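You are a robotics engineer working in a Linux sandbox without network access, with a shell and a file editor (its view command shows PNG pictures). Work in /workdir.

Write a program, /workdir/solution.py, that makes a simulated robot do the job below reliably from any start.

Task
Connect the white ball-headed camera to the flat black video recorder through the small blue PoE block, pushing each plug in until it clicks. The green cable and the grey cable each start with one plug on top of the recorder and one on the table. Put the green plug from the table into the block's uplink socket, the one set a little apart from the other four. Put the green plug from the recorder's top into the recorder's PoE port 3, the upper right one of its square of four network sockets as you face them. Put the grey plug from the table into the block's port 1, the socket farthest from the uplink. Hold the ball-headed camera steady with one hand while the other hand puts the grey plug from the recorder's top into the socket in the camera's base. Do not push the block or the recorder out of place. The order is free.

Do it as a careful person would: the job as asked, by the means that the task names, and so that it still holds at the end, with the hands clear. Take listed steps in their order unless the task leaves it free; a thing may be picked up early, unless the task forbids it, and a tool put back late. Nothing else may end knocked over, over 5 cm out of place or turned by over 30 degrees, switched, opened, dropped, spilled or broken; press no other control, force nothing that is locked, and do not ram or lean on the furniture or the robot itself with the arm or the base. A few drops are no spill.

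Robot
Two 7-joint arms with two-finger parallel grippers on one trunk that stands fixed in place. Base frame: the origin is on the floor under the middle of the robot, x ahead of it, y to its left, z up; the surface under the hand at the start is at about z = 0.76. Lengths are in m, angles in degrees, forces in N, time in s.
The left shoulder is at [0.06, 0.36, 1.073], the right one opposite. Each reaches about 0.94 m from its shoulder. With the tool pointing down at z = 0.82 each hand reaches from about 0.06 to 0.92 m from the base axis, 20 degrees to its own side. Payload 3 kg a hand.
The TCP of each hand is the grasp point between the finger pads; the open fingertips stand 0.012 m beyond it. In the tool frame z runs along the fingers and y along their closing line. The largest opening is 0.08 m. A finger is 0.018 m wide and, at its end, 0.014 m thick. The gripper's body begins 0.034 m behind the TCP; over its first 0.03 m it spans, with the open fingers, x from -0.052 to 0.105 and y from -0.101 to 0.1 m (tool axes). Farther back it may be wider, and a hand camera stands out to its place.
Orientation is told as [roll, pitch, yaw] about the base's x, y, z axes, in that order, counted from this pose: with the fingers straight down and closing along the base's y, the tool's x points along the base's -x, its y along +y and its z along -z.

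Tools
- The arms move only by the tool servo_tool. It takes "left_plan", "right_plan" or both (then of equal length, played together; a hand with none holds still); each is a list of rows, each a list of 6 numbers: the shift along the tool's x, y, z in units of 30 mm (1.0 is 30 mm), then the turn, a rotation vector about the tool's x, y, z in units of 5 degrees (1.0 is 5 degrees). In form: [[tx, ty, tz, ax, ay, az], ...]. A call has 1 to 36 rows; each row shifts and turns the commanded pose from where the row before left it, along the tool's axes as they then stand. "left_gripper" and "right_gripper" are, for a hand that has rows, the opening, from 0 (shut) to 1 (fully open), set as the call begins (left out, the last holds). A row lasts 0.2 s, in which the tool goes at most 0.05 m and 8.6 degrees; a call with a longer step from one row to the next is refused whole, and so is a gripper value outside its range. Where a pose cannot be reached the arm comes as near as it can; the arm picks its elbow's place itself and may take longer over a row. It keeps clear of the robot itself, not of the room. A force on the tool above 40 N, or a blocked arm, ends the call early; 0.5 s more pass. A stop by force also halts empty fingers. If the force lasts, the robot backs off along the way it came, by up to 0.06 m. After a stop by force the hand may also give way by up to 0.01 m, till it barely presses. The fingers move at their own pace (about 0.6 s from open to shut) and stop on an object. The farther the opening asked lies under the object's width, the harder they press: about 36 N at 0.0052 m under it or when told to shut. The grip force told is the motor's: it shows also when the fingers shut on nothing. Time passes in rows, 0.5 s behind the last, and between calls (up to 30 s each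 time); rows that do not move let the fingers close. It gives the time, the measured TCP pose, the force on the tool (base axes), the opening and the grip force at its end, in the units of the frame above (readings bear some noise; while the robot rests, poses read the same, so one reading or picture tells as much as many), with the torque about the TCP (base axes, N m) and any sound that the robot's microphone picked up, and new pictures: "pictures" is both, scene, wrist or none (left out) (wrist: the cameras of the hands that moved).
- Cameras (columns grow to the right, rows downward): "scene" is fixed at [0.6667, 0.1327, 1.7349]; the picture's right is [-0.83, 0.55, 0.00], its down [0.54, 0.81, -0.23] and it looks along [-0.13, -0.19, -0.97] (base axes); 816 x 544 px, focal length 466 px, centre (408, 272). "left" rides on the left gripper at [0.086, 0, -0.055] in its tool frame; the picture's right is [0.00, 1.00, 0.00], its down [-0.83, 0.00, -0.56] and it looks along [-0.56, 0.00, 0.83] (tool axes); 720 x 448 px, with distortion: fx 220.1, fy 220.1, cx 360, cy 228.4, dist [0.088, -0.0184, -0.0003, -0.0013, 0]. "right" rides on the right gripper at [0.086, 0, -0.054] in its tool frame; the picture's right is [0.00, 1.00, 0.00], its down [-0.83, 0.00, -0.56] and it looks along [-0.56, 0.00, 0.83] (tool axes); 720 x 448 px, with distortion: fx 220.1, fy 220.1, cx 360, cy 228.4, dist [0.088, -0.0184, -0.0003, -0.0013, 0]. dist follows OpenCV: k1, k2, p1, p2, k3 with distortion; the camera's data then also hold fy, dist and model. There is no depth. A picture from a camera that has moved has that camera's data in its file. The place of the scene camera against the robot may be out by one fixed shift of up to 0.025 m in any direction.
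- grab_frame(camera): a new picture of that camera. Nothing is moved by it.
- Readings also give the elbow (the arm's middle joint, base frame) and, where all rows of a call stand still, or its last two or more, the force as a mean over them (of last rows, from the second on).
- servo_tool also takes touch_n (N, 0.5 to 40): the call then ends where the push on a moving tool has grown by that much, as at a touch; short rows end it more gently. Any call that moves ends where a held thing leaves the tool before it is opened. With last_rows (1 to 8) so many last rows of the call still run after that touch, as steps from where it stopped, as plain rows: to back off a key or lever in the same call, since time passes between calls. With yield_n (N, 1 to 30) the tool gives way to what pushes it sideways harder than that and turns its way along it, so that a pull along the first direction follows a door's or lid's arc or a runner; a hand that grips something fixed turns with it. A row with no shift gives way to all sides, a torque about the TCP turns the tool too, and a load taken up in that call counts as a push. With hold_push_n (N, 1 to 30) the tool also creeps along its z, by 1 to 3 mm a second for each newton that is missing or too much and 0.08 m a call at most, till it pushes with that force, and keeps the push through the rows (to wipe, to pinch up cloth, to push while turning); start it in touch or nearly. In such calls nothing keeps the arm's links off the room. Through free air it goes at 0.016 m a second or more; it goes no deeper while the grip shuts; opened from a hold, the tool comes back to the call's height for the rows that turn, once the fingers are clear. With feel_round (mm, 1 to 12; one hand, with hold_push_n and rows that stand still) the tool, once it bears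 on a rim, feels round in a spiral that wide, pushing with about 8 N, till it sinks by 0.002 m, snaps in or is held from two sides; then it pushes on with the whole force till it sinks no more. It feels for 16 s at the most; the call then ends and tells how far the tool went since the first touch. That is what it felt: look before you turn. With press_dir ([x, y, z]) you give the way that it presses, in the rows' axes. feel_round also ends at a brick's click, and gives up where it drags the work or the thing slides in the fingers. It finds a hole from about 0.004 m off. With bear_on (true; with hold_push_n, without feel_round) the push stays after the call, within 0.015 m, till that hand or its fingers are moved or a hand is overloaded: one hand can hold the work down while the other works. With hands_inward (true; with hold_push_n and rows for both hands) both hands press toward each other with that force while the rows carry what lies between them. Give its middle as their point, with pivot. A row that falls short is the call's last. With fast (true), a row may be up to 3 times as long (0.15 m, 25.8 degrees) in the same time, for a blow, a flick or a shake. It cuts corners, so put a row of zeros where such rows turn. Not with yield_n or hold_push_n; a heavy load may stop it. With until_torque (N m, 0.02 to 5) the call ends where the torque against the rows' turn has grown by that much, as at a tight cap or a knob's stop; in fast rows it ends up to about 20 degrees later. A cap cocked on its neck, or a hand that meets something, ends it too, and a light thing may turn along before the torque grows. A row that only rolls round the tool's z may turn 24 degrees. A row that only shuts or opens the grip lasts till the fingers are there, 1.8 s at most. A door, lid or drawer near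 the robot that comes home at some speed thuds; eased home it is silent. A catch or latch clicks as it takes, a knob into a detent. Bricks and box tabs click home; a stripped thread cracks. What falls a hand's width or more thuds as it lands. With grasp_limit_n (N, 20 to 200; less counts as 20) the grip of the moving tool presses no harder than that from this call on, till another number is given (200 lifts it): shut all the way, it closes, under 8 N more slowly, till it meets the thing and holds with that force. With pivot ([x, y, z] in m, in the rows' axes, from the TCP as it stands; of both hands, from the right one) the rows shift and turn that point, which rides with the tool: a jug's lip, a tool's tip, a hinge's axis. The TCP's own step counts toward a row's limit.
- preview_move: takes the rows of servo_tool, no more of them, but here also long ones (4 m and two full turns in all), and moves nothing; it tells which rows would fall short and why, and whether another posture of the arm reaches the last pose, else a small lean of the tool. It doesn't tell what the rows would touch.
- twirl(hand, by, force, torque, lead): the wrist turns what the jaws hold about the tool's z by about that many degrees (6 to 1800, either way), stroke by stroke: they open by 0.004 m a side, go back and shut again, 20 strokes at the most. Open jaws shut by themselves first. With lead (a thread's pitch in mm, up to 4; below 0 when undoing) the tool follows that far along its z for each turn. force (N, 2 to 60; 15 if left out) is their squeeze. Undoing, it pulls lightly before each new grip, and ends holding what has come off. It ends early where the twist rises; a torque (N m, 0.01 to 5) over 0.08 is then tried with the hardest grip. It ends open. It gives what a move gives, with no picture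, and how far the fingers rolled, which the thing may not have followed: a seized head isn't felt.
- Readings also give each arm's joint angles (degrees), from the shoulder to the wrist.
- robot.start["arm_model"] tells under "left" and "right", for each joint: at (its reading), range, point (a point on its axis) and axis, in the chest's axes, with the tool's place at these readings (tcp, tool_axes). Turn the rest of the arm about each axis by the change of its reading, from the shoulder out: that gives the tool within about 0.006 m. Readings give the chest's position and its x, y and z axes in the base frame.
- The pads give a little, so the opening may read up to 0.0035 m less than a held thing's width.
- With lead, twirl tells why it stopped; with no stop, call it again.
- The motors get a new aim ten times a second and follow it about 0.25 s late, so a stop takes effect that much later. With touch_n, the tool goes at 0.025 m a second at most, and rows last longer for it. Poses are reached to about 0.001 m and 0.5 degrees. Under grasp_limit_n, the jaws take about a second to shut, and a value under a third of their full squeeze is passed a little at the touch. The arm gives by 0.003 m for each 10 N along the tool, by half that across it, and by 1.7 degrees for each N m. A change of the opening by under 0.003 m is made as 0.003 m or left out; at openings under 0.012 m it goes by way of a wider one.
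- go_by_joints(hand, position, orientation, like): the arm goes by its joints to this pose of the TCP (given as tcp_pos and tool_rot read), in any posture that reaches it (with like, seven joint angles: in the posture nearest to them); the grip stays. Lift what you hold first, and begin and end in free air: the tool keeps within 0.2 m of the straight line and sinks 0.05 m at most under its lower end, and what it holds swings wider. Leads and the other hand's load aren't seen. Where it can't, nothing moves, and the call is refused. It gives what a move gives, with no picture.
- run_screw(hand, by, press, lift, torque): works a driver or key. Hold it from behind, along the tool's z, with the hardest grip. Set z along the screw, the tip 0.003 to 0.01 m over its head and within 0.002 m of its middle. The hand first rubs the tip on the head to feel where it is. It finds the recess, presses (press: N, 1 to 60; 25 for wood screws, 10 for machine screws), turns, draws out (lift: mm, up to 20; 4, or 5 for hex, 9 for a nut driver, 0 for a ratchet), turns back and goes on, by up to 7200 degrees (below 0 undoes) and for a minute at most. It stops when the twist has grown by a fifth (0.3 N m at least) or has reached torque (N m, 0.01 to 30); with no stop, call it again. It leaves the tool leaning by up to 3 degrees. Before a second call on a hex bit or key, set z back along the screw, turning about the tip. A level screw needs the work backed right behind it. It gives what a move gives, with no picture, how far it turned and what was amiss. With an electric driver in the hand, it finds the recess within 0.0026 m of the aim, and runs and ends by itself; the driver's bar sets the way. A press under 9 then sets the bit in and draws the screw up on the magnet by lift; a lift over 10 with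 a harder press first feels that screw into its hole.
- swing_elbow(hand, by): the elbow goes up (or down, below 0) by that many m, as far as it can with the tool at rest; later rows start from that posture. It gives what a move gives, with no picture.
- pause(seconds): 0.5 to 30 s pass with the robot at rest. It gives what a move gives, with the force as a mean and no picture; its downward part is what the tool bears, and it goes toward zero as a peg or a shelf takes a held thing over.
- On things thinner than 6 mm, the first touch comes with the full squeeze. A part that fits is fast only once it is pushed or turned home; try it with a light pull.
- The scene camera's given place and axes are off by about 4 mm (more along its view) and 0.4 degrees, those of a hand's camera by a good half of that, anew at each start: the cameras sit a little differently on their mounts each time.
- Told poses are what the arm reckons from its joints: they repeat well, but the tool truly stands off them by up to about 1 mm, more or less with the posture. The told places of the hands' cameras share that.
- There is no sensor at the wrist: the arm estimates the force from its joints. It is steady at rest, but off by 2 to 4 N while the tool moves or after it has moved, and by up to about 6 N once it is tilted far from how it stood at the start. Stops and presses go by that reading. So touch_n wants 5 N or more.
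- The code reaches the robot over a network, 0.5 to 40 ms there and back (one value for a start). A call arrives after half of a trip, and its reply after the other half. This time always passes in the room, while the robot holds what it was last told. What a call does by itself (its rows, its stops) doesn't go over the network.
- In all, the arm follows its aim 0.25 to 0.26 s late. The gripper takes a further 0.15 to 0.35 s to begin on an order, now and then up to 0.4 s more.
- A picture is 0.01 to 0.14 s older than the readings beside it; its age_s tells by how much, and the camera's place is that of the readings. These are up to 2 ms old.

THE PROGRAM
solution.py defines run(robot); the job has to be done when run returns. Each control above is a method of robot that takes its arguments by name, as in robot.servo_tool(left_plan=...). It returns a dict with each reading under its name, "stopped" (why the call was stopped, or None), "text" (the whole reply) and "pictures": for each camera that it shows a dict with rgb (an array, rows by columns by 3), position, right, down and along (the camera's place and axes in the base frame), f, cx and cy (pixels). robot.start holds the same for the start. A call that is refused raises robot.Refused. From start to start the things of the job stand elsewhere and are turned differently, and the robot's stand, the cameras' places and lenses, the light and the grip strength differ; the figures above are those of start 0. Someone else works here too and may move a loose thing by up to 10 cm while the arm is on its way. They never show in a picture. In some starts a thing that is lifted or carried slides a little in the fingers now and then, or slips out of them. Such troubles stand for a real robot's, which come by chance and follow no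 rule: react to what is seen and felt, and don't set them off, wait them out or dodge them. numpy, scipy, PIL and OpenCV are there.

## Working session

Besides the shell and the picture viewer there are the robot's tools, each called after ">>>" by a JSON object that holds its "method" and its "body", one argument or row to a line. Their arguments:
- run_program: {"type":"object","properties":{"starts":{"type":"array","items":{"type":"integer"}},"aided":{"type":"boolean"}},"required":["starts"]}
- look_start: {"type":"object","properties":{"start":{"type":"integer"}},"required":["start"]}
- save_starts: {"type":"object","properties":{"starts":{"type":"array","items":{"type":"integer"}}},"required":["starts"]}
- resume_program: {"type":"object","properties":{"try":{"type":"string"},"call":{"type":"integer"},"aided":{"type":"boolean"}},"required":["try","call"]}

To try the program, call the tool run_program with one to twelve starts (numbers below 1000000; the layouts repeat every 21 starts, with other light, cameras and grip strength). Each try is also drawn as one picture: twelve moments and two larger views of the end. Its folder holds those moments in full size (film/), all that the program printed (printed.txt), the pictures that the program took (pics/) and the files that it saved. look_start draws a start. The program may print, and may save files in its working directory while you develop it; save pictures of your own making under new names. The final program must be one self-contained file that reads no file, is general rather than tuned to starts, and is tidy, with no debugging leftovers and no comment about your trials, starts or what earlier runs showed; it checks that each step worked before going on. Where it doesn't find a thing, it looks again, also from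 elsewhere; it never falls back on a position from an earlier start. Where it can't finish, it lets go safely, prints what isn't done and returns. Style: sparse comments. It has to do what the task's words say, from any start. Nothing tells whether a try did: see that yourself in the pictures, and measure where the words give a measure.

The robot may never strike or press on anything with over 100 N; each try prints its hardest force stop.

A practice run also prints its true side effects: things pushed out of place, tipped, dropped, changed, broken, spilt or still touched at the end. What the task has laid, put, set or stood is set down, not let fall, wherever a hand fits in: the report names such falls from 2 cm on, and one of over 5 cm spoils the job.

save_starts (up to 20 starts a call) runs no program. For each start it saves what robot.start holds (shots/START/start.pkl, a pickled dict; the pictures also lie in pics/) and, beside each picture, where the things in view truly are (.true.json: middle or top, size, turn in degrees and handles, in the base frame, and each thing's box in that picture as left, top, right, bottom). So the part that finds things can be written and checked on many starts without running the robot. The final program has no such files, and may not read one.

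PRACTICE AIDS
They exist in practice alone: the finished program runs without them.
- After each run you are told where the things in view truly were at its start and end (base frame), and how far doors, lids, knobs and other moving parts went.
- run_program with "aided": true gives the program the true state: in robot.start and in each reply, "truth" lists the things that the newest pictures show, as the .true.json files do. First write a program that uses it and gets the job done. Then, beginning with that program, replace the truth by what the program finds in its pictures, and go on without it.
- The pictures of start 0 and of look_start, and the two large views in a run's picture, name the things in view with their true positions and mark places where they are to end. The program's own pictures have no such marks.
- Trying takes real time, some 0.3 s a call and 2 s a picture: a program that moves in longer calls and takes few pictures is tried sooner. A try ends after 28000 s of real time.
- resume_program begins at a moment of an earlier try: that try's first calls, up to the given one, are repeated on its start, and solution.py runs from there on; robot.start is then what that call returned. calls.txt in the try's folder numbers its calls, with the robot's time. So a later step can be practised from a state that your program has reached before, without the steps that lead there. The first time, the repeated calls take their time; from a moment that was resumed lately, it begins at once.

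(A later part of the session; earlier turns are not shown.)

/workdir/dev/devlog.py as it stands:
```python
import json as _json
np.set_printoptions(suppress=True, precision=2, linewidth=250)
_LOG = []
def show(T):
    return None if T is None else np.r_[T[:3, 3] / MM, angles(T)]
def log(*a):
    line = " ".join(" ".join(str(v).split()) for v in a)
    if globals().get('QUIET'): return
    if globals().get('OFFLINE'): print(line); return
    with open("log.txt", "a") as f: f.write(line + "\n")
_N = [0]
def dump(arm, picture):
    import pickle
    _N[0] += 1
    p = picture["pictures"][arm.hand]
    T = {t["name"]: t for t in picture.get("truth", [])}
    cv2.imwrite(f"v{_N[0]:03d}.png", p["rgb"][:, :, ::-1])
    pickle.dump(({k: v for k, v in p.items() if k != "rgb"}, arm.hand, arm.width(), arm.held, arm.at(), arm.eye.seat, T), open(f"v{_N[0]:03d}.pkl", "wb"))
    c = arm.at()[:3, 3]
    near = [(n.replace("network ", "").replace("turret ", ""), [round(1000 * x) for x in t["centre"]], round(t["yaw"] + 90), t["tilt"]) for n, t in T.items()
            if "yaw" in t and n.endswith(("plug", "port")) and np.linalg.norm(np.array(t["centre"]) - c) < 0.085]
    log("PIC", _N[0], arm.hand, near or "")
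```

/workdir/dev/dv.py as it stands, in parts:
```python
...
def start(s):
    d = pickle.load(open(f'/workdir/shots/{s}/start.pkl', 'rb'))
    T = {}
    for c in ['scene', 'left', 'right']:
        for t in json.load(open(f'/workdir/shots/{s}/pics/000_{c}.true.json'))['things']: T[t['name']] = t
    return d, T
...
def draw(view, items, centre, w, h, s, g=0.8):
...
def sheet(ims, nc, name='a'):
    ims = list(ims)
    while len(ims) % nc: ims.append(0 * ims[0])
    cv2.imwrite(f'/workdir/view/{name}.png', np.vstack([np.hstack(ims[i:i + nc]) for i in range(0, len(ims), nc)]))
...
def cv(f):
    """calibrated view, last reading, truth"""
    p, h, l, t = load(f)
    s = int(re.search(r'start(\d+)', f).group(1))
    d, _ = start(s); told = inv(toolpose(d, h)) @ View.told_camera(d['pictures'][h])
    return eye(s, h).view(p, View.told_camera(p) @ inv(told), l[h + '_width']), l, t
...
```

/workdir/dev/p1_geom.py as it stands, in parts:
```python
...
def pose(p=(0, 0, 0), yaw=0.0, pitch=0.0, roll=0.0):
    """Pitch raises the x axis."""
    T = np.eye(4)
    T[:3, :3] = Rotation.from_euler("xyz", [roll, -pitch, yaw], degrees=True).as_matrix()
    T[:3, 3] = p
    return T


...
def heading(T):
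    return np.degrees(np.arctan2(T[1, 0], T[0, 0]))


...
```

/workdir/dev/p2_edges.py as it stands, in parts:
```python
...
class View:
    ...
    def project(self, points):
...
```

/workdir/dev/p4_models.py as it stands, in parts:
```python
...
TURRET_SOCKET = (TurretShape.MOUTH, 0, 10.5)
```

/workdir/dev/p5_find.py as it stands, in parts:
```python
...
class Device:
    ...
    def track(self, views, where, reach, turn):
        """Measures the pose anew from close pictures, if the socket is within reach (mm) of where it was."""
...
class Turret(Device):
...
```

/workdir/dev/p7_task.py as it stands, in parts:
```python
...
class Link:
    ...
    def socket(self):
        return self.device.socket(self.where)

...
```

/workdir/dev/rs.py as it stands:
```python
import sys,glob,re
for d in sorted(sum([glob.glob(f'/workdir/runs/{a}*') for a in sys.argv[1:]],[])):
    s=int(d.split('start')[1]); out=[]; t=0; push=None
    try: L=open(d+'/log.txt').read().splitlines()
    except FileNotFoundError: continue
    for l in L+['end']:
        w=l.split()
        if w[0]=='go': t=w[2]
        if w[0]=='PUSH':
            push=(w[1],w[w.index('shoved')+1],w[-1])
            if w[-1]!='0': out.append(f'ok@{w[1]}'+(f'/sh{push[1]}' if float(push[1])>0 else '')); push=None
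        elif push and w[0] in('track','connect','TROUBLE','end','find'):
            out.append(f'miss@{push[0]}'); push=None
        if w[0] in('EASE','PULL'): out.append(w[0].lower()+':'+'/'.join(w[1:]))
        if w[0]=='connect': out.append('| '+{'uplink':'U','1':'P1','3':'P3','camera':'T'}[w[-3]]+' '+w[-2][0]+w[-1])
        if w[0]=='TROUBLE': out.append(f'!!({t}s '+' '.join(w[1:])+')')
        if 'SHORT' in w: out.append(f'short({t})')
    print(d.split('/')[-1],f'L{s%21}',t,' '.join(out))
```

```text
truly, at the start (base frame, m): second green network plug middle [0.77, 0.18, 0.765], turned -90.0 degrees; poe block uplink port middle [0.893, 0.209, 0.774], turned -90.0 degrees; first green network plug middle [0.742, -0.306, 0.813], turned -55.0 degrees; third poe port middle [0.675, -0.244, 0.791], turned -55.0 degrees; second grey network plug middle [0.74, 0.29, 0.765], turned -90.0 degrees; first poe block port middle [0.893, 0.299, 0.774], turned -90.0 degrees; turret camera middle [0.66, 0.02, 0.776], turned -90.0 degrees; first grey network plug middle [0.72, -0.18, 0.812], turned -90.0 degrees; turret camera network port middle [0.616, 0.02, 0.771], turned -90.0 degrees; recorder poe adapter lead middle [0.591, 0.367, 0.765]; turret camera head middle [0.667, 0.02, 0.817], turned to -0.0 degrees (shut 0.0, open 60.0); camera adapter lead middle [0.64, 0.373, 0.771]; recorder poe power plug middle [0.55, 0.41, 0.765], turned 180.0 degrees; first grey network plug latch middle [0.733, -0.18, 0.816], turned to -0.0 degrees (shut 0.0, open 8.0); second grey network plug latch middle [0.754, 0.29, 0.77], turned to -0.0 degrees (shut 0.0, open 8.0); first green network plug latch middle [0.752, -0.298, 0.818], turned to -0.0 degrees (shut 0.0, open 8.0)
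truly, at the end (base frame, m): second green network plug middle [0.876, 0.209, 0.773], turned -90.0 degrees; poe block uplink port middle [0.894, 0.209, 0.774], turned -90.0 degrees; first green network plug middle [0.66, -0.254, 0.79], turned -55.0 degrees; third poe port middle [0.675, -0.244, 0.791], turned -55.0 degrees; second grey network plug middle [0.876, 0.299, 0.773], turned -90.0 degrees; first poe block port middle [0.894, 0.299, 0.774], turned -90.0 degrees; turret camera middle [0.66, 0.02, 0.776], turned -90.0 degrees; first grey network plug middle [0.598, 0.02, 0.77], turned -90.0 degrees; turret camera network port middle [0.616, 0.02, 0.771], turned -90.0 degrees; recorder poe power plug middle [0.55, 0.41, 0.765], turned 180.0 degrees; first left outlet switch middle [0.586, 0.54, 0.801], turned to 12.0 degrees (shut -12.0, open 12.0); recorder poe adapter middle [0.63, 0.524, 0.809], turned -90.0 degrees; recorder poe adapter lead middle [0.591, 0.367, 0.765]; camera adapter lead middle [0.64, 0.373, 0.771]; camera power plug middle [0.72, 0.39, 0.765], turned 180.0 degrees; camera adapter middle [0.77, 0.528, 0.805], turned -90.0 degrees
truly, parts that move: turret camera head turns from 0 (shut) to 60 (open) degrees: -0 at the start, -0 to -0 on the way, 0 at the end; first grey network plug latch turns from 0 (shut) to 8 (open) degrees: -0 at the start, -0 to -0 on the way, -0 at the end; second grey network plug latch turns from 0 (shut) to 8 (open) degrees: -0 at the start, -0 to -0 on the way, -0 at the end; first green network plug latch turns from 0 (shut) to 8 (open) degrees: -0 at the start, -0 to -0 on the way, -0 at the end; second green network plug latch turns from 0 (shut) to 8 (open) degrees: -0 at the start, -0 to -0 on the way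, -0 at the end; first blue network plug latch turns from 0 (shut) to 8 (open) degrees: -0 at the start, -0 to -0 on the way, -0 at the end; second blue network plug latch turns from 0 (shut) to 8 (open) degrees: -0 at the start, -0 to -0 on the way, -0 at the end; first left outlet switch turns from -12 (shut) to 12 (open) degrees: 12 at the start, 12 to 12 on the way, 12 at the end

start 117: the program ran to its end; ended at 346 s after 181 calls; force stops 0; side effects: none; picture: runs/029_start117/film.png
truly, at the start (base frame, m): second green network plug middle [0.82, 0.18, 0.765], turned -90.0 degrees; poe block uplink port middle [0.943, 0.209, 0.774], turned -90.0 degrees; first green network plug middle [0.792, -0.306, 0.813], turned -55.0 degrees; third poe port middle [0.725, -0.244, 0.791], turned -55.0 degrees; second grey network plug middle [0.79, 0.29, 0.765], turned -90.0 degrees; first poe block port middle [0.943, 0.299, 0.774], turned -90.0 degrees; turret camera middle [0.71, 0.02, 0.776], turned -90.0 degrees; first grey network plug middle [0.77, -0.18, 0.812], turned -90.0 degrees; turret camera network port middle [0.666, 0.02, 0.771], turned -90.0 degrees; first grey network plug latch middle [0.783, -0.18, 0.816], turned to -0.0 degrees (shut 0.0, open 8.0); first green network plug latch middle [0.802, -0.298, 0.818], turned to -0.0 degrees (shut 0.0, open 8.0); recorder poe power plug middle [0.6, 0.41, 0.765], turned 180.0 degrees; recorder poe adapter lead middle [0.641, 0.367, 0.765]; turret camera head middle [0.717, 0.02, 0.817], turned to -0.0 degrees (shut 0.0, open 60.0); camera adapter lead middle [0.69, 0.373, 0.771]; recorder poe adapter middle [0.68, 0.524, 0.809], turned -90.0 degrees
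truly, at the end (base frame, m): second green network plug middle [0.928, 0.211, 0.773], turned -93.0 degrees; poe block uplink port middle [0.946, 0.21, 0.774], turned -93.0 degrees; first green network plug middle [0.711, -0.254, 0.79], turned -55.0 degrees; second grey network plug middle [0.933, 0.301, 0.773], turned -93.0 degrees; first poe block port middle [0.951, 0.3, 0.774], turned -93.0 degrees; turret camera middle [0.712, 0.02, 0.776], turned -90.0 degrees; first grey network plug middle [0.65, 0.02, 0.77], turned -90.0 degrees; turret camera network port middle [0.667, 0.02, 0.771], turned -90.0 degrees; recorder poe power plug middle [0.6, 0.41, 0.765], turned 180.0 degrees; first left outlet switch middle [0.636, 0.54, 0.801], turned to 12.0 degrees (shut -12.0, open 12.0); recorder poe adapter lead middle [0.641, 0.367, 0.765]; recorder poe adapter middle [0.68, 0.524, 0.809], turned -90.0 degrees; camera adapter lead middle [0.689, 0.373, 0.771]; camera power plug middle [0.77, 0.39, 0.765], turned 180.0 degrees; camera lead splitter middle [0.455, -0.76, 0.765], turned -90.0 degrees; camera network lead middle [0.42, -0.78, 0.771]
truly, parts that move: first grey network plug latch turns from 0 (shut) to 8 (open) degrees: -0 at the start, -0 to -0 on the way, -0 at the end; first green network plug latch turns from 0 (shut) to 8 (open) degrees: -0 at the start, -0 to -0 on the way, -0 at the end; turret camera head turns from 0 (shut) to 60 (open) degrees: -0 at the start, -0.1 to -0 on the way, -0.1 at the end; second grey network plug latch turns from 0 (shut) to 8 (open) degrees: -0 at the start, -0 to -0 on the way, -0 at the end; second green network plug latch turns from 0 (shut) to 8 (open) degrees: -0 at the start, -0 to -0 on the way, -0 at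 the end; first blue network plug latch turns from 0 (shut) to 8 (open) degrees: -0 at the start, -0 to -0 on the way, -0 at the end; second blue network plug latch turns from 0 (shut) to 8 (open) degrees: -0 at the start, -0 to -0 on the way, -0 at the end; first left outlet switch turns from -12 (shut) to 12 (open) degrees: 12 at the start, 12 to 12 on the way, 12 at the end
Trouble with the green plug from the table in the block's uplink: the plug sits badly in the fingers.
Trouble with the grey plug from the table in the block's port 1: the plug sits badly in the fingers.

start 118: the program ran to its end; ended at 235 s after 123 calls; force stops 0; side effects: none; picture: runs/029_start118/film.png
truly, at the start (base frame, m): second green network plug middle [0.77, 0.28, 0.765], turned -90.0 degrees; poe block uplink port middle [0.893, 0.309, 0.774], turned -90.0 degrees; first green network plug middle [0.742, -0.206, 0.813], turned -55.0 degrees; third poe port middle [0.675, -0.144, 0.791], turned -55.0 degrees; second grey network plug middle [0.74, 0.39, 0.765], turned -90.0 degrees; first poe block port middle [0.893, 0.399, 0.774], turned -90.0 degrees; turret camera middle [0.66, 0.12, 0.776], turned -90.0 degrees; first grey network plug middle [0.72, -0.08, 0.812], turned -90.0 degrees; turret camera network port middle [0.616, 0.12, 0.771], turned -90.0 degrees; first green network plug latch middle [0.752, -0.198, 0.818], turned to -0.0 degrees (shut 0.0, open 8.0); first grey network plug latch middle [0.733, -0.08, 0.816], turned to -0.0 degrees (shut 0.0, open 8.0); alarm input terminal block middle [0.793, -0.343, 0.791], turned -55.0 degrees; alarm output terminal block middle [0.793, -0.343, 0.777], turned -55.0 degrees; video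 recorder middle [0.854, -0.176, 0.783], turned -55.0 degrees; turret camera head middle [0.667, 0.12, 0.817], turned to -0.0 degrees (shut 0.0, open 60.0); green network cable middle [0.809, -0.028, 0.79]
truly, at the end (base frame, m): second green network plug middle [0.876, 0.308, 0.773], turned -90.0 degrees; first green network plug middle [0.661, -0.154, 0.79], turned -55.0 degrees; third poe port middle [0.675, -0.144, 0.791], turned -55.0 degrees; second grey network plug middle [0.876, 0.398, 0.773], turned -90.0 degrees; turret camera middle [0.66, 0.12, 0.776], turned -90.0 degrees; first grey network plug middle [0.598, 0.12, 0.77], turned -90.0 degrees; turret camera network port middle [0.616, 0.12, 0.771], turned -90.0 degrees; recorder poe power plug middle [0.55, 0.51, 0.765], turned 180.0 degrees; recorder poe adapter lead middle [0.591, 0.467, 0.765]; camera adapter lead middle [0.64, 0.473, 0.771]; first left outlet switch middle [0.586, 0.64, 0.801], turned to 12.0 degrees (shut -12.0, open 12.0); recorder poe adapter middle [0.63, 0.624, 0.809], turned -90.0 degrees; camera lead splitter middle [0.405, -0.66, 0.765], turned -90.0 degrees; camera power lead middle [0.398, -0.681, 0.766]; camera network lead middle [0.37, -0.68, 0.771]; camera power plug middle [0.72, 0.49, 0.765], turned 180.0 degrees
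truly, parts that move: first green network plug latch turns from 0 (shut) to 8 (open) degrees: -0 at the start, -0 to -0 on the way, -0 at the end; first grey network plug latch turns from 0 (shut) to 8 (open) degrees: -0 at the start, -0 to 3.4 on the way, -0 at the end; turret camera head turns from 0 (shut) to 60 (open) degrees: -0 at the start, -0.3 to -0 on the way, -0.2 at the end; second green network plug latch turns from 0 (shut) to 8 (open) degrees: -0 at the start, -0 to -0 on the way, -0 at the end; second grey network plug latch turns from 0 (shut) to 8 (open) degrees: -0 at the start, -0 to -0 on the way, -0 at the end; first blue network plug latch turns from 0 (shut) to 8 (open) degrees: -0 at the start, -0 to -0 on the way, -0 at the end; second blue network plug latch turns from 0 (shut) to 8 (open) degrees: -0 at the start, -0 to -0 on the way, -0 at the end; first left outlet switch turns from -12 (shut) to 12 (open) degrees: 12 at the start, 12 to 12 on the way, 12 at the end

start 119: the program ran to its end; ended at 236 s after 123 calls; force stops 0; side effects: none; picture: runs/029_start119/film.png
truly, at the start (base frame, m): second green network plug middle [0.72, 0.18, 0.765], turned -90.0 degrees; poe block uplink port middle [0.843, 0.209, 0.774], turned -90.0 degrees; first green network plug middle [0.692, -0.306, 0.813], turned -55.0 degrees; second grey network plug middle [0.69, 0.29, 0.765], turned -90.0 degrees; first poe block port middle [0.843, 0.299, 0.774], turned -90.0 degrees; turret camera middle [0.61, 0.02, 0.776], turned -90.0 degrees; first grey network plug middle [0.67, -0.18, 0.812], turned -90.0 degrees; turret camera network port middle [0.566, 0.02, 0.771], turned -90.0 degrees; first grey network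 plug latch middle [0.683, -0.18, 0.816], turned to -0.0 degrees (shut 0.0, open 8.0); first green network plug latch middle [0.702, -0.298, 0.818], turned to -0.0 degrees (shut 0.0, open 8.0); turret camera head middle [0.617, 0.02, 0.817], turned to -0.0 degrees (shut 0.0, open 60.0); green network cable middle [0.759, -0.128, 0.79]; grey network cable middle [0.62, 0.0, 0.768]; camera adapter lead middle [0.59, 0.373, 0.771]; recorder poe adapter lead middle [0.541, 0.367, 0.765]; video recorder middle [0.804, -0.276, 0.783], turned -55.0 degrees
truly, at the end (base frame, m): second green network plug middle [0.828, 0.209, 0.773], turned -90.0 degrees; first green network plug middle [0.611, -0.254, 0.79], turned -55.0 degrees; third poe port middle [0.625, -0.244, 0.791], turned -55.0 degrees; second grey network plug middle [0.828, 0.299, 0.773], turned -90.0 degrees; first poe block port middle [0.846, 0.299, 0.774], turned -90.0 degrees; turret camera middle [0.61, 0.019, 0.776], turned -90.0 degrees; first grey network plug middle [0.548, 0.019, 0.77], turned -90.0 degrees; turret camera network port middle [0.566, 0.019, 0.771], turned -90.0 degrees; recorder poe power plug middle [0.5, 0.41, 0.765], turned 180.0 degrees; recorder poe adapter lead middle [0.541, 0.367, 0.765]; camera adapter lead middle [0.59, 0.373, 0.771]; camera power plug middle [0.67, 0.39, 0.765], turned 180.0 degrees; alarm input terminal block middle [0.743, -0.443, 0.791], turned -55.0 degrees; alarm output terminal block middle [0.743, -0.443, 0.777], turned -55.0 degrees; recorder power plug middle [0.7, -0.64, 0.765], turned 0.0 degrees; camera lead splitter middle [0.355, -0.76, 0.765], turned -90.0 degrees
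truly, parts that move: first grey network plug latch turns from 0 (shut) to 8 (open) degrees: -0 at the start, -0 to -0 on the way, -0 at the end; first green network plug latch turns from 0 (shut) to 8 (open) degrees: -0 at the start, -0 to -0 on the way, -0 at the end; turret camera head turns from 0 (shut) to 60 (open) degrees: -0 at the start, -0.1 to -0 on the way, -0 at the end; second green network plug latch turns from 0 (shut) to 8 (open) degrees: -0 at the start, -0 to -0 on the way, -0 at the end; second grey network plug latch turns from 0 (shut) to 8 (open) degrees: -0 at the start, -0 to -0 on the way, -0 at the end; first blue network plug latch turns from 0 (shut) to 8 (open) degrees: -0 at the start, -0 to -0 on the way, -0 at the end; second blue network plug latch turns from 0 (shut) to 8 (open) degrees: -0 at the start, -0 to -0 on the way, -0 at the end; first left outlet switch turns from -12 (shut) to 12 (open) degrees: 12 at the start, 12 to 12 on the way, 12 at the end

start 126: the program ran to its end; ended at 234 s after 123 calls; force stops 0; side effects: none; picture: runs/029_start126/film.png
truly, at the start (base frame, m): second green network plug middle [0.72, 0.13, 0.765], turned -90.0 degrees; poe block uplink port middle [0.843, 0.159, 0.774], turned -90.0 degrees; first green network plug middle [0.691, -0.356, 0.813], turned -55.0 degrees; second grey network plug middle [0.691, 0.24, 0.765], turned -90.0 degrees; first poe block port middle [0.843, 0.249, 0.774], turned -90.0 degrees; turret camera middle [0.616, -0.022, 0.776], turned -85.0 degrees; first grey network plug middle [0.67, -0.23, 0.812], turned -90.0 degrees; turret camera network port middle [0.572, -0.026, 0.771], turned -85.0 degrees; camera adapter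 lead middle [0.584, 0.321, 0.771]; recorder poe adapter lead middle [0.541, 0.317, 0.765]; second grey network plug latch middle [0.704, 0.24, 0.77], turned to -0.0 degrees (shut 0.0, open 8.0); camera power plug middle [0.67, 0.34, 0.765], turned 180.0 degrees; recorder poe power plug middle [0.5, 0.36, 0.765], turned 180.0 degrees; recorder poe adapter middle [0.58, 0.474, 0.809], turned -90.0 degrees; second green network plug latch middle [0.733, 0.13, 0.77], turned to -0.0 degrees (shut 0.0, open 8.0); first left outlet switch middle [0.536, 0.49, 0.801], turned to 12.0 degrees (shut -12.0, open 12.0)
truly, at the end (base frame, m): second green network plug middle [0.827, 0.159, 0.773], turned -90.0 degrees; poe block uplink port middle [0.844, 0.159, 0.774], turned -90.0 degrees; first green network plug middle [0.61, -0.304, 0.79], turned -55.0 degrees; third poe port middle [0.625, -0.294, 0.791], turned -55.0 degrees; second grey network plug middle [0.826, 0.249, 0.773], turned -90.0 degrees; turret camera middle [0.615, -0.022, 0.776], turned -85.0 degrees; first grey network plug middle [0.553, -0.028, 0.77], turned -85.0 degrees; turret camera network port middle [0.571, -0.026, 0.771], turned -85.0 degrees; recorder poe power plug middle [0.5, 0.36, 0.765], turned 180.0 degrees; recorder poe adapter lead middle [0.541, 0.317, 0.765]; camera adapter lead middle [0.584, 0.321, 0.771]; camera power plug middle [0.67, 0.34, 0.765], turned 180.0 degrees; alarm input terminal block middle [0.743, -0.493, 0.791], turned -55.0 degrees; grey network cable middle [0.547, -0.098, 0.769]; video recorder middle [0.804, -0.326, 0.783], turned -55.0 degrees; recorder power plug middle [0.7, -0.69, 0.765], turned 0.0 degrees
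truly, parts that move: second grey network plug latch turns from 0 (shut) to 8 (open) degrees: -0 at the start, -0 to -0 on the way, -0 at the end; second green network plug latch turns from 0 (shut) to 8 (open) degrees: -0 at the start, -0 to -0 on the way, -0 at the end; first left outlet switch turns from -12 (shut) to 12 (open) degrees: 12 at the start, 12 to 12 on the way, 12 at the end; turret camera head turns from 0 (shut) to 60 (open) degrees: -0 at the start, -0.4 to -0 on the way, -0.4 at the end; first blue network plug latch turns from 0 (shut) to 8 (open) degrees: -0 at the start, -0 to -0 on the way, -0 at the end; first grey network plug latch turns from 0 (shut) to 8 (open) degrees: -0 at the start, -0 to -0 on the way, -0 at the end; first green network plug latch turns from 0 (shut) to 8 (open) degrees: -0 at the start, -0 to -0 on the way, -0 at the end; second blue network plug latch turns from 0 (shut) to 8 (open) degrees: -0 at the start, -0 to -0 on the way, -0 at the end

start 127: the program ran to its end; ended at 235 s after 124 calls; force stops 0; side effects: none; picture: runs/029_start127/film.png
truly, at the start (base frame, m): second green network plug middle [0.72, 0.13, 0.765], turned -90.0 degrees; poe block uplink port middle [0.843, 0.159, 0.774], turned -90.0 degrees; first green network plug middle [0.692, -0.356, 0.813], turned -55.0 degrees; third poe port middle [0.625, -0.294, 0.791], turned -55.0 degrees; second grey network plug middle [0.69, 0.24, 0.765], turned -90.0 degrees; first poe block port middle [0.843, 0.249, 0.774], turned -90.0 degrees; turret camera middle [0.604, -0.022, 0.776], turned 85.0 degrees; first grey network plug middle [0.67, -0.23, 0.812], turned -90.0 degrees; first grey network plug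 latch middle [0.683, -0.23, 0.817], turned to -0.0 degrees (shut 0.0, open 8.0); grey network cable middle [0.593, -0.192, 0.78]; first green network plug latch middle [0.702, -0.348, 0.819], turned to -0.0 degrees (shut 0.0, open 8.0); turret camera head middle [0.597, -0.021, 0.817], turned to -0.0 degrees (shut 0.0, open 60.0); camera adapter lead middle [0.588, 0.32, 0.771]; recorder poe adapter lead middle [0.541, 0.318, 0.765]; green network cable middle [0.762, -0.18, 0.789]; second grey network plug latch middle [0.704, 0.24, 0.77], turned to -0.0 degrees (shut 0.0, open 8.0)
truly, at the end (base frame, m): second green network plug middle [0.826, 0.159, 0.773], turned -91.0 degrees; poe block uplink port middle [0.844, 0.159, 0.774], turned -91.0 degrees; first green network plug middle [0.611, -0.304, 0.79], turned -55.0 degrees; third poe port middle [0.625, -0.294, 0.791], turned -55.0 degrees; second grey network plug middle [0.827, 0.249, 0.773], turned -91.0 degrees; first poe block port middle [0.844, 0.249, 0.774], turned -91.0 degrees; turret camera middle [0.604, -0.022, 0.776], turned 85.0 degrees; first grey network plug middle [0.666, -0.028, 0.77], turned 85.0 degrees; recorder poe adapter middle [0.58, 0.474, 0.809], turned -90.0 degrees; recorder poe power plug middle [0.5, 0.36, 0.765], turned 180.0 degrees; recorder poe adapter lead middle [0.541, 0.318, 0.765]; camera adapter lead middle [0.588, 0.32, 0.771]; second left outlet switch middle [0.676, 0.49, 0.801], turned to 12.0 degrees (shut -12.0, open 12.0); camera power plug middle [0.67, 0.34, 0.765], turned 180.0 degrees; camera adapter middle [0.72, 0.478, 0.805], turned -90.0 degrees; alarm input terminal block middle [0.743, -0.493, 0.791], turned -55.0 degrees
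truly, parts that move: first grey network plug latch turns from 0 (shut) to 8 (open) degrees: -0 at the start, -0 to 4.1 on the way, -0 at the end; first green network plug latch turns from 0 (shut) to 8 (open) degrees: -0 at the start, -0 to -0 on the way, -0 at the end; turret camera head turns from 0 (shut) to 60 (open) degrees: -0 at the start, -0 to 0.4 on the way, 0.3 at the end; second grey network plug latch turns from 0 (shut) to 8 (open) degrees: -0 at the start, -0 to -0 on the way, -0 at the end; second green network plug latch turns from 0 (shut) to 8 (open) degrees: -0 at the start, -0 to -0 on the way, -0 at the end; first blue network plug latch turns from 0 (shut) to 8 (open) degrees: -0 at the start, -0 to -0 on the way, -0 at the end; second blue network plug latch turns from 0 (shut) to 8 (open) degrees: -0 at the start, -0 to -0 on the way, -0 at the end; second left outlet switch turns from -12 (shut) to 12 (open) degrees: 12 at the start, 12 to 12 on the way, 12 at the end
```

```bash
cd /workdir; python3 dev/rs.py 029 | cut -c1-300; grep -n "connect the grey plug from the rec" runs/029_start113/log.txt; awk '/connect the grey plug from the rec/{f=1} f' runs/029_start113/log.txt | head -75 | cut -c1-210
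```

```text
029_start110 L5 235.9 | U l14 ok@14/sh0.4 | P1 l14 ok@14/sh0.5 | P3 r14 ok@15 | T r20 ok@14
029_start111 L6 239.8 | U l14 ok@14/sh0.5 | P1 l14 ok@14/sh0.5 | P3 r14 ok@14 | T r20 ok@14
029_start112 L7 238.8 | U l14 ok@14/sh0.7 | P1 l14 ok@14/sh2.5 | P3 r14 ok@14 | T r20 ok@14
029_start113 L8 598.1 | U l14 ok@14/sh2.0 | P1 l14 ok@14/sh1.4 | P3 r14 ok@14 | T l21 !!(207.5s the camera is no longer where it was) !!(275.4s the plug or its socket was not found) !!(324.7s the plug or its socket was not found) !!(374.1s the plug or its socket was not found) !!(424.3s the plug or 
029_start114 L9 237.4 | U l14 ok@14/sh0.3 | P1 l14 ok@14/sh1.0 | P3 r14 ok@14 | T r20 ok@14
029_start115 L10 234.3 | U l14 ok@14/sh1.2 | P1 l14 ok@14/sh0.5 | P3 r14 ok@14 | T r20 ok@14
029_start116 L11 233.8 | U l14 ok@14/sh1.2 | P1 l14 ok@14/sh0.4 | P3 r14 ok@14 | T r20 ok@14
029_start117 L12 346.1 | U l29 !!(33.6s the plug sits badly in the fingers) short(38.6) | P1 l24 miss@8 !!(94.8s the plug sits badly in the fingers) | P3 r14 ok@14 | T r20 ok@14 | U l29 ok@14/sh0.2 | P1 l27 ok@14
029_start118 L13 235.2 | U l14 ok@14/sh0.6 | P1 l14 ok@14/sh0.3 | P3 r14 ok@14 | T r20 ok@14
029_start119 L14 235.5 | U l14 ok@14/sh1.7 | P1 l14 ok@14/sh1.5 | P3 r14 ok@14 | T r20 ok@14
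029_start126 L0 233.8 | U l14 ok@14/sh0.9 | P1 l14 ok@14/sh0.6 | P3 r14 ok@14 | T r20 ok@14
029_start127 L1 235.2 | U l14 ok@14/sh0.6 | P1 l14 ok@14/sh1.6 | P3 r14 ok@14 | T r20 ok@15
171:connect the grey plug from the recorder in the camera left 21
connect the grey plug from the recorder in the camera left 21
go right 167.7 [ 450. -420. 1000. 0. -0. 0.] err [-0.5 -0.1 -0.1] 0.2 F [1. 2.1 1.6] 0.08 0.1    
go left 172.8 [ 661.1 -230.13 872.9 0.91 21. -0. ] err [-0.6 -0.47 -0.4 ] 0.3 F [0.9 1.5 0.3] 0.048 0.0    
PIC 30 left [('first grey plug', [670, -230, 812], 0, 88)]
pick [ 668.38 -230.06 811.58 0.1 -0. -0. ] 0.86 grey
room 0 20 -0.0
go left 175.0 [ 660.32 -230.07 839.44 0.1 20. -0. ] err [-1.12 0.07 -0.54] 0.2 F [-1.3 0.3 0.3] 0.0279 0.0    
grasp 20
go left 176.9 [ 660.32 -230.07 822.44 0.1 20. -0. ] err [-0.02 0.07 0.26] 0.2 F [ 0. 1.5 -0.3] 0.0279 0.1    
go left 178.6 [ 660.3 -230.11 822.39 0.08 19.96 0.04] err [0. 0.11 0.21] 0.2 F [-0.1 1.5 -0.4] 0.0125 29.9    
PIC 31 left [('third poe port', [625, -294, 791], 35, 90), ('first grey plug', [670, -230, 812], 0, 88)]
held [ 0.04 -0.04 -1.16 -0. 2.46 0. ] nose [ 0.02 -0.04 -0.2 ] 0.6 1.0
go left 180.3 [ 660.3 -230.11 822.39 0.08 19.96 0.04] err [0. 0.11 0.21] 0.2 F [-0.1 1.5 -0.3] 0.0276 0.1    
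grasp 23
go left 181.2 [ 659.9 -230.07 822.64 0.1 23. -0. ] err [-0.1 0.37 0.06] 0.3 F [0. 1.8 1. ] 0.0276 0.1    
go left 183.2 [ 659.88 -230.11 822.66 0.08 22.96 0.04] err [-0.08 0.41 0.04] 0.3 F [0. 1.9 1. ] 0.0125 30.1    
PIC 32 left [('third poe port', [625, -294, 791], 35, 90), ('first grey plug', [670, -230, 812], 0, 89)]
held [ 0.02 -0.15 0.58 -0.04 -1.06 -0. ] nose [ 0.01 -0.17 0.16] 0.65 0.81
grip 15 -8.8 4.3 -4.2
go left 190.1 [589.99 99.71 817.7 -72.69 23.76 0. ] err [ 0.21 -0.01 -0. ] 0.3 F [-1. 3. -1.] 0.0125 29.8    
go right 195.6 [ 635.92 -273.73 930. 107.36 20. -15. ] err [-0.32 -0.17 0.2 ] 0.3 F [0. 2. 0.4] 0.08 0.1    
go right 198.3 [617.32 -50.62 875.51 107.36 20. -15. ] err [-0.32 -0.08 -0.11] 0.3 F [-0.2 1.3 1.8] 0.08 0.0    
PIC 33 right 
hold [628.36 -20.48 760.89 -72.64 -0. 0. ] 1.0 20
go right 199.3 [622.5 -42.51 853.68 107.36 20. -15. ] err [-0.6 0.31 0.02] 0.1 F [-0.7 0.5 1.2] 0.08 0.0    
go right 201.9 [628.44 -26.81 817.38 107.36 20. -15. ] err [-0.44 -0.39 0.42] 0.2 F [-0.1 0.3 1.9] 0.08 0.0    
go right 203.7 [628.47 -26.83 817.36 107.32 20.02 -14.99] err [-0.27 -0.07 0.24] 0.2 F [-0.5 1.6 1.6] 0.0706 29.9    
go left 205.2 [570.01 82.91 818.57 -72.7 23.76 0. ] err [0.39 0.29 0.43] 0.3 F [ 1.4 1.4 -1.6] 0.0125 30.1    
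PIC 34 left [('first grey plug', [574, 73, 808], -72, 90), ('camera port', [612, 33, 771], -73, 90)]
held [ 0.01 0.33 -0.17 -0.03 0.27 0. ] nose [ 0.01 0.31 -0.07] 0.51 0.88
go left 207.5 [617.43 97.69 818.78 -72.67 23.48 0. ] err [-0.13 0.11 0.42] 0.1 F [-0.7 3. 0.7] 0.0125 30.3    
PIC 35 left [('first grey plug', [621, 88, 808], -72, 90), ('camera port', [612, 33, 771], -73, 90)]
held [-0. -0.04 -0.01 -0.02 0.17 -0. ] nose [-0. -0.05 0.06] 0.61 0.82
track camera [608.37 42.72 771.45 -72.93 -0.09 -0.06] 0.49 2
TROUBLE the camera is no longer where it was
go right 209.3 [628.47 -26.83 817.36 107.32 20.02 -14.99] err [-0.27 -0.17 0.34] 0.2 F [-0.7 1.7 1.6] 0.08 0.1    
go right 210.8 [619.56 -50.4 871.81 107.32 20.02 -14.99] err [-0.26 0.2 -0.11] 0.2 F [ 0.2 2.8 -0.8] 0.08 0.0    
go right 213.3 [ 628.5 -299.03 930. 107.32 20.02 -14.99] err [-0.3 0.33 0.2 ] 0.2 F [-0.7 4.1 -0.8] 0.08 0.0    
go right 218.9 [ 450. -420. 1000. 0. -0. 0.] err [0.3 0. 0.4] 0.0 F [1.7 1.9 1.4] 0.08 0.1    
go left 225.4 [ 659.9 -230.07 847.64 0.1 23. -0. ] err [-0.6 0.27 0.76] 0.1 F [ 0.7 1.1 -0.1] 0.0125 30.1    
go left 227.9 [ 659.9 -230.07 824.64 0.1 23. -0. ] err [0.1 0.17 0.26] 0.0 F [1.2 0.5 1.3] 0.0125 30.6    
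go left 229.4 [ 659.94 -230.1 824.63 0.04 22.98 -0.02] err [0.06 0.2 0.27] 0.0 F [1.3 0.5 1.1] 0.0235 0.0    
go left 230.9 [ 659.94 -230.1 874.63 0.04 22.98 -0.02] err [-0.24 0.6 -0.03] 0.0 F [-0.6 0.7 -0.2] 0.0235 0.0    
go left 237.2 [ 450. 420. 1000. 0. -0. 0.] err [0.3 0.7 0.2] 0.2 F [ 0.5 1.3 -0.9] 0.0235 0.1    
go left 241.1 [ 620. 210. 1000. 0. -8. 0.] err [-0.1 0.4 0. ] 0.3 F [2.4 2.5 0.4] 0.08 0.0    
go right 244.4 [ 620. -210. 1000. 0. -8. 0.] err [ 0.2 -0.1 -0.1] 0.1 F [-1.6 1. 0.9] 0.08 0.0    
PIC 36 left 
PIC 37 right 
find PoE block [872.15 202.94 759.83 -0.38 0. 0. ] 0.89
find recorder [ 807.21 -321.54 760.47 35.29 0. 0. ] 0.61
find camera [626.3 -19.29 759.95 -72.99 -0. -0. ] 0.72
plug green [822.69 159.55 764.93 3.51 -0. 0. ] 0.82
plug grey [823.79 249.58 764.98 -2.99 -0. -0. ] 0.84
plug grey [495.45 481.67 764.96 -83.74 0. 0. ] 0.7
plug grey [622.6 108.57 764.95 110.07 0. -0. ] 0.78
go left 251.5 [700. 150. 980. 0. -8. 0.] err [0. 0. 0.1] 0.2 F [0.7 1.1 1. ] 0.08 0.1    
go right 253.6 [ 700. -150. 980. 0. -8. 0.] err [ 0.1 0.4 -0.4] 0.1 F [-0.5 0.1 1.7] 0.08 0.1    
PIC 38 left 
PIC 39 right 
find PoE block [873.49 202.75 759.82 -0.39 -0. 0. ] 0.89
find recorder [ 808.69 -322.09 760.24 35.24 -0. 0. ] 0.61
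find camera [626.56 -20.01 760.04 -73.03 -0. -0. ] 0.76
plug grey [822.57 252.03 764.94 -3.1 -0. -0. ] 0.82
plug green [822.09 158.32 764.96 -2.9 -0. 0. ] 0.77
plug grey [622.37 107.33 765.09 104.76 -0. 0. ] 0.83
go left 261.7 [ 550. 320. 1000. 0. -8. 0.] err [-0.3 0.3 0.1] 0.3 F [ 0.6 1.8 -0.5] 0.08 0.0    
go right 264.8 [ 550. -320. 1000. 0. -8. 0.] err [0. 0. 0.2] 0.1 F [-0.2 2.7 0.5] 0.08 0.0    
PIC 40 left 
PIC 41 right 
find PoE block [872.56 204.14 759.37 -0.55 0. 0. ] 0.89
find recorder [ 808.12 -319.61 758.09 35.33 0. -0. ] 0.62
find camera [626.38 -17.99 759.82 -73.67 0. -0. ] 0.74
plug grey [826.26 249.71 765.04 2.67 -0. 0. ] 0.83
plug green [ 614.21 -308.42 765. 37.76 -0. 0. ] 0.81
plug grey [730.07 217.47 765.04 33.33 -0. 0. ] 0.71
```

View /workdir/runs/029_start113/film.png

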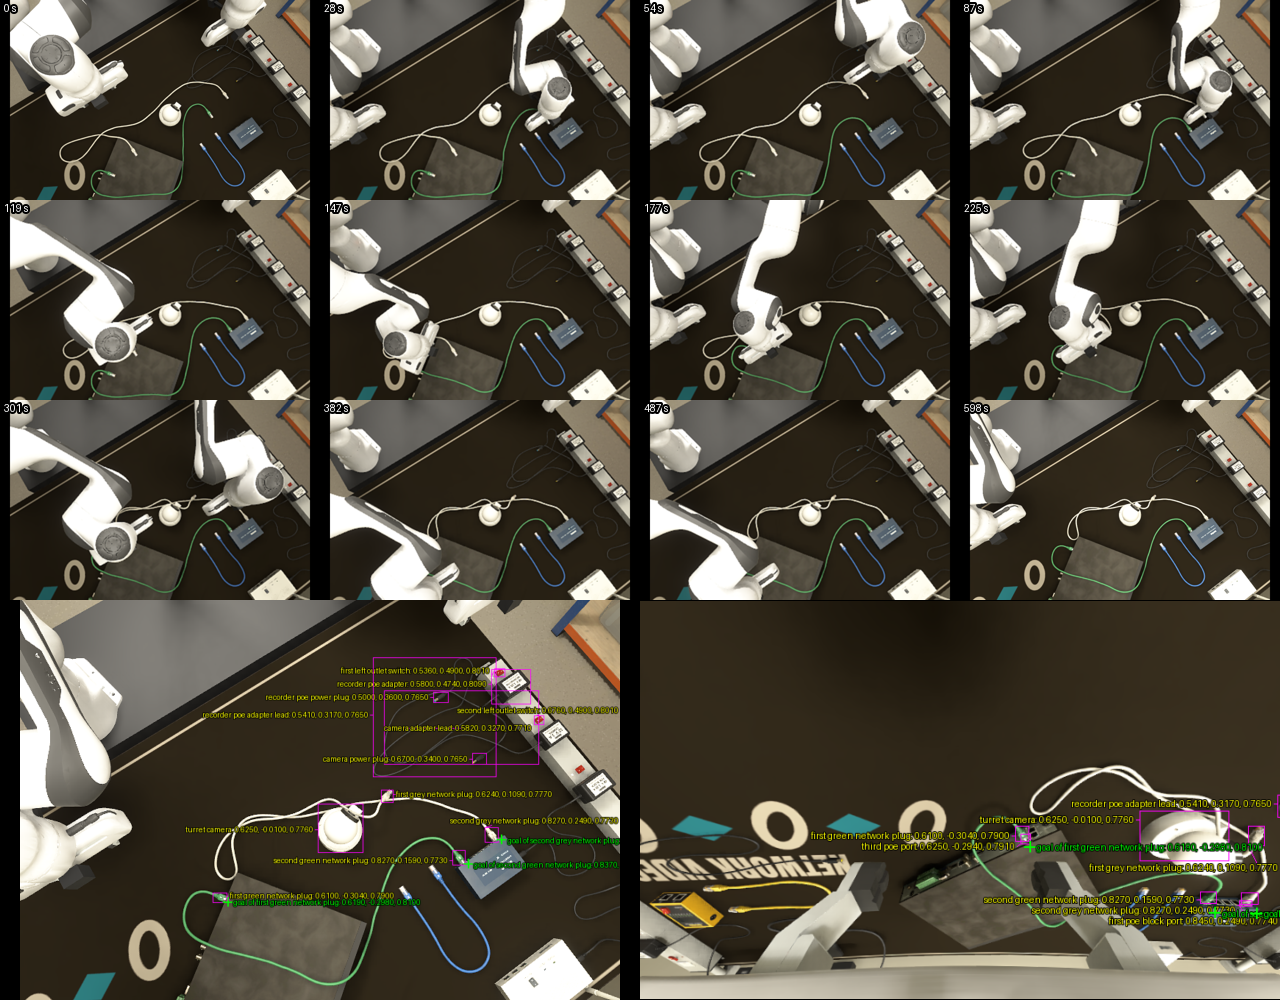

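```bash
cd /workdir; awk '/connect the grey plug from the rec/{f=1} f' runs/029_start113/log.txt | sed -n 75,92p | cut -c1-150; ls runs/029_start113/film runs/029_start113/pics | head -30; cat dev/dv.py | head -60; grep -h "track camera" runs/02[4-9]*/log.txt | awk '{print $(NF-1), $NF}' | sort -n | head -20 | tr '\n' ';'
```

```text
plug grey [730.07 217.47 765.04 33.33 -0. 0. ] 0.71
plug grey [624.11 111.24 764.99 116.55 -0. -0. ] 0.72
go left 272.7 [720. 330. 950. 0. -8. 0.] err [-0.1 -0.2 -0.3] 0.3 F [ 0. 2.2 -1.3] 0.08 0.0    
go right 275.4 [ 720. -330. 950. 0. -8. 0.] err [0. 0.1 0.3] 0.1 F [-0.9 1.5 0.8] 0.08 0.1    
PIC 42 left 
PIC 43 right 
find PoE block [875.02 203.16 759.34 -0.52 -0. 0. ] 0.74
find recorder [ 807.24 -322.41 760.42 35.29 -0. 0. ] 0.59
find camera None 0.6
plug grey [823.05 248.16 765. 2.86 -0. 0. ] 0.81
plug green [821.98 154.46 765. 2.29 -0. 0. ] 0.78
plug grey [1104. 466.77 764.99 9.91 0. -0. ] 0.71
TROUBLE the plug or its socket was not found
go left 283.9 [ 450. 420. 1000. 0. -0. 0.] err [0.6 0.7 0.1] 0.4 F [ 0.8 1.8 -0.4] 0.08 0.2    
go right 287.1 [ 450. -420. 1000. 0. -0. 0.] err [-0.3 0.3 0.4] 0.1 F [1.8 1.1 1.1] 0.08 0.0    
go left 290.4 [ 620. 210. 1000. 0. -8. 0.] err [0. 0.2 0. ] 0.1 F [ 0.1 2.2 -0.1] 0.08 0.0    
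go right 293.7 [ 620. -210. 1000. 0. -8. 0.] err [0.3 0. 0.4] 0.2 F [-1.9 -0.9 0.6] 0.08 0.0    
PIC 44 left 
runs/029_start113/film:
00_0s.png
01_28s.png
02_54s.png
03_87s.png
04_119s.png
05_147s.png
06_177s.png
07_225s.png
08_301s.png
09_382s.png
10_487s.png
11_598s.png

runs/029_start113/pics:
000_left.json
000_left.png
000_right.json
000_right.png
000_scene.json
000_scene.png
004_left.json
004_left.png
005_right.json
005_right.png
009_left.json
009_left.png
014_left.json
014_left.png
018_left.json
import pickle, json, glob, sys, time
import re
for _f in sorted(glob.glob('/workdir/dev/p[0-9]_*.py')): exec(compile(open(_f).read(), _f, 'exec'))
def toolpose(l, h):
    T = np.eye(4); T[:3, 3] = l[h + '_tcp_pos']; T[:3, :3] = Rotation.from_euler('xyz', l[h + '_tool_rot'], degrees=True).as_matrix() @ DOWN
    return T
def load(f):
    r, l = pickle.load(open('/workdir/runs/' + f + '.pkl', 'rb'))
    h = list(r['pictures'])[0]
    return r['pictures'][h], h, l, {t['name']: t for t in r.get('truth', [])}
def start(s):
    d = pickle.load(open(f'/workdir/shots/{s}/start.pkl', 'rb'))
    T = {}
    for c in ['scene', 'left', 'right']:
        for t in json.load(open(f'/workdir/shots/{s}/pics/000_{c}.true.json'))['things']: T[t['name']] = t
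    return d, T
def tpose(t): return pose(t['centre'], t['yaw'] + 90)
def draw(view, items, centre, w, h, s, g=0.8):
    x, y = int(centre[0] - w / 2), int(centre[1] - h / 2)
    M = np.array([[s, 0, -s * x], [0, s, -s * y]], float)
    im = cv2.warpAffine((255 * (view.rgb[:, :, ::-1] / 255.) ** g).astype(np.uint8), M, (int(w * s), int(h * s)), flags=cv2.INTER_CUBIC)
    for model, T, col in items:
        m, hf, n = in_picture(model.seen(T, view), T, view)
        for a, b in zip(m - hf, m + hf):
            cv2.line(im, tuple(np.round((a - [x, y]) * s * 16).astype(int)), tuple(np.round((b - [x, y]) * s * 16).astype(int)), col, 1, cv2.LINE_AA, 4)
    return np.ascontiguousarray(im[::-1, ::-1])
def sheet(ims, nc, name='a'):
    ims = list(ims)
    while len(ims) % nc: ims.append(0 * ims[0])
    cv2.imwrite(f'/workdir/view/{name}.png', np.vstack([np.hstack(ims[i:i + nc]) for i in range(0, len(ims), nc)]))
def rect(v, T, w, h, res=1e-4, g=0.7, grid=0.005):
    U, V = np.meshgrid((np.arange(round(w / res)) * res - w / 2), (h / 2 - np.arange(round(h / res)) * res))
    uv = v.project(place(T, np.dstack([U, V, 0 * U])))
    im = np.clip(sample(v.rgb, uv, cv2.INTER_CUBIC)[:, :, ::-1], 0, 255)
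    im = (255 * (im / 255.) ** g).astype(np.uint8)
    if grid:
        for k in range(-40, 41):
            for j in range(-40, 41):
                cv2.circle(im, (int(round((k * grid + w / 2) / res)), int(round((h / 2 - j * grid) / res))), 1 if k and j else 2, (0, 0, 255) if k and j else (0, 255, 255), -1)
    return im
np.set_printoptions(suppress=True, precision=2, linewidth=200)
_eyes = {}
def eye(s, h):
    if (s, h) not in _eyes:
        d, _ = start(s); _eyes[s, h] = Eye(d['pictures'][h], toolpose(d, h), d[h + '_width'])
    return _eyes[s, h]
def cv(f):
    """calibrated view, last reading, truth"""
    p, h, l, t = load(f)
    s = int(re.search(r'start(\d+)', f).group(1))
    d, _ = start(s); told = inv(toolpose(d, h)) @ View.told_camera(d['pictures'][h])
    return eye(s, h).view(p, View.told_camera(p) @ inv(told), l[h + '_width']), l, t
FACE=np.eye(4); FACE[:3,:3]=np.array([[0,0,-1],[-1,0,0],[0,1,0]],float)
def bundle(make, par, free, sets, slack, its=4, reach=1.5, quiet=False):
    """sets: list of [T, views]; tunes the named parameters."""
    from scipy.optimize import least_squares
    Ts = [s[0] for s in sets]
    for it in range(its):
        m = make(par); obs = []; Q = []
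        for i, (T, views) in enumerate(sets):
0.49 2;0.58 3;0.59 2;0.64 2;0.64 2;0.65 3;0.66 2;0.66 3;0.66 3;0.67 2;0.67 2;0.67 2;0.67 2;0.67 3;0.67 3;0.67 3;0.68 3;0.68 3;0.69 2;0.7 2;
```

```bash
cd /workdir; cat > dev/t_q.py <<'E'
exec(open('/workdir/dev/dv.py').read())
import subprocess
d,T=start(113) if glob.glob('/workdir/shots/113') else (None,None)
print(d is None)
E
ls shots | tr '\n' ' '; ls runs/029_start113 | head -20 | tr '\n' ' '; python3 - <<'E'
import cv2,numpy as np
a=[cv2.imread(f'/workdir/runs/029_start113/film/{n}.png') for n in ('07_225s','11_598s')]
print(a[0].shape)
cv2.imwrite('/workdir/view/a.png',np.hstack([cv2.resize(x[100:560,150:700],None,fx=1.5,fy=1.5,interpolation=cv2.INTER_CUBIC) for x in a]))
E
```

```text
0 1 10 11 12 13 14 15 16 17 18 19 2 20 3 4 5 6 7 8 9 calls.txt film film.png log.txt pics printed.txt solution.py v001.pkl v001.png v002.pkl v002.png v003.pkl v003.png v004.pkl v004.png v005.pkl v005.png v006.pkl v006.png v007.pkl (400, 640, 3)
```

>>> {"method": "save_starts", "body": {
  "starts": [113,117,110,111,112,114,115,116,118,119,126,127]
}}

```text
shots/113: start.pkl, pics/000_scene.true.json, pics/000_right.true.json, pics/000_left.true.json
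shots/117: start.pkl, pics/000_scene.true.json, pics/000_right.true.json, pics/000_left.true.json
shots/110: start.pkl, pics/000_scene.true.json, pics/000_right.true.json, pics/000_left.true.json
shots/111: start.pkl, pics/000_scene.true.json, pics/000_right.true.json, pics/000_left.true.json
shots/112: start.pkl, pics/000_scene.true.json, pics/000_right.true.json, pics/000_left.true.json
shots/114: start.pkl, pics/000_scene.true.json, pics/000_right.true.json, pics/000_left.true.json
shots/115: start.pkl, pics/000_scene.true.json, pics/000_right.true.json, pics/000_left.true.json
shots/116: start.pkl, pics/000_scene.true.json, pics/000_right.true.json, pics/000_left.true.json
shots/118: start.pkl, pics/000_scene.true.json, pics/000_right.true.json, pics/000_left.true.json
shots/119: start.pkl, pics/000_scene.true.json, pics/000_right.true.json, pics/000_left.true.json
shots/126: start.pkl, pics/000_scene.true.json, pics/000_right.true.json, pics/000_left.true.json
shots/127: start.pkl, pics/000_scene.true.json, pics/000_right.true.json, pics/000_left.true.json
```

View /workdir/view/a.png

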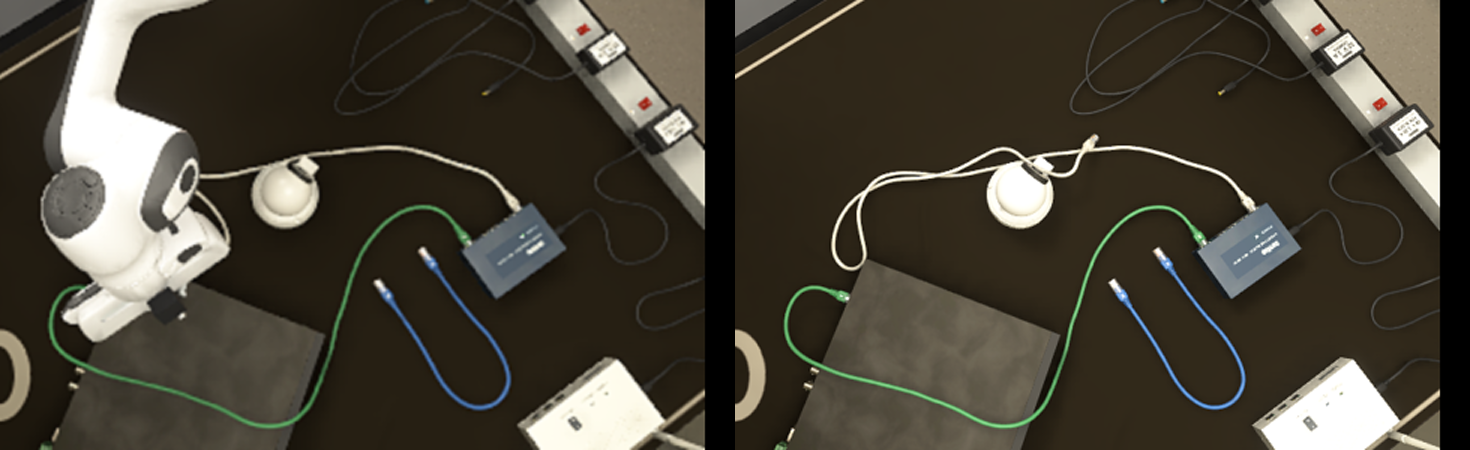

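```bash
cd /workdir; cat > dev/t_q.py <<'E'
exec(open('/workdir/dev/dv.py').read())
vs=[cv(f'029_start113/v0{n}')[0] for n in (34,35)]
tu=Turret(); tu.pose=pose((.62836,-.02048,.76089),-72.64)
for v in vs:
    pass
ok=tu.track(vs,TURRET_SOCKET,14,8); print(ok,tu.socket(TURRET_SOCKET)[:3,3]*1e3,heading(tu.pose))
ims=[]
for v in vs:
    c=v.project(tu.pose[:3,3])
    ims+= [draw(v,[],c,240,200,3.3),draw(v,[(tu.face,tu.pose,(0,0,255))],c,240,200,3.3)]
sheet(ims,2)
E
grep -n "def log" dev/dv.py dev/*.py | head -3; sed -i '1a log=lambda *a:print(*a); show=lambda T:np.r_[T[:3,3]*1e3,angles(T)] if T is not None else None' dev/t_q.py; python3 dev/t_q.py
```

```text
dev/devlog.py:6:def log(*a):
dev/t_a.py:2:def logged(run,name):
dev/t_c.py:2:def logged_recorder(run):Traceback (most recent call last):
  File "/workdir/dev/t_q.py", line 3, in <module>
    vs=[cv(f'029_start113/v0{n}')[0] for n in (34,35)]
        ~~^^^^^^^^^^^^^^^^^^^^^^^
  File "<string>", line 49, in cv
  File "<string>", line 8, in load
ValueError: too many values to unpack (expected 2)
```

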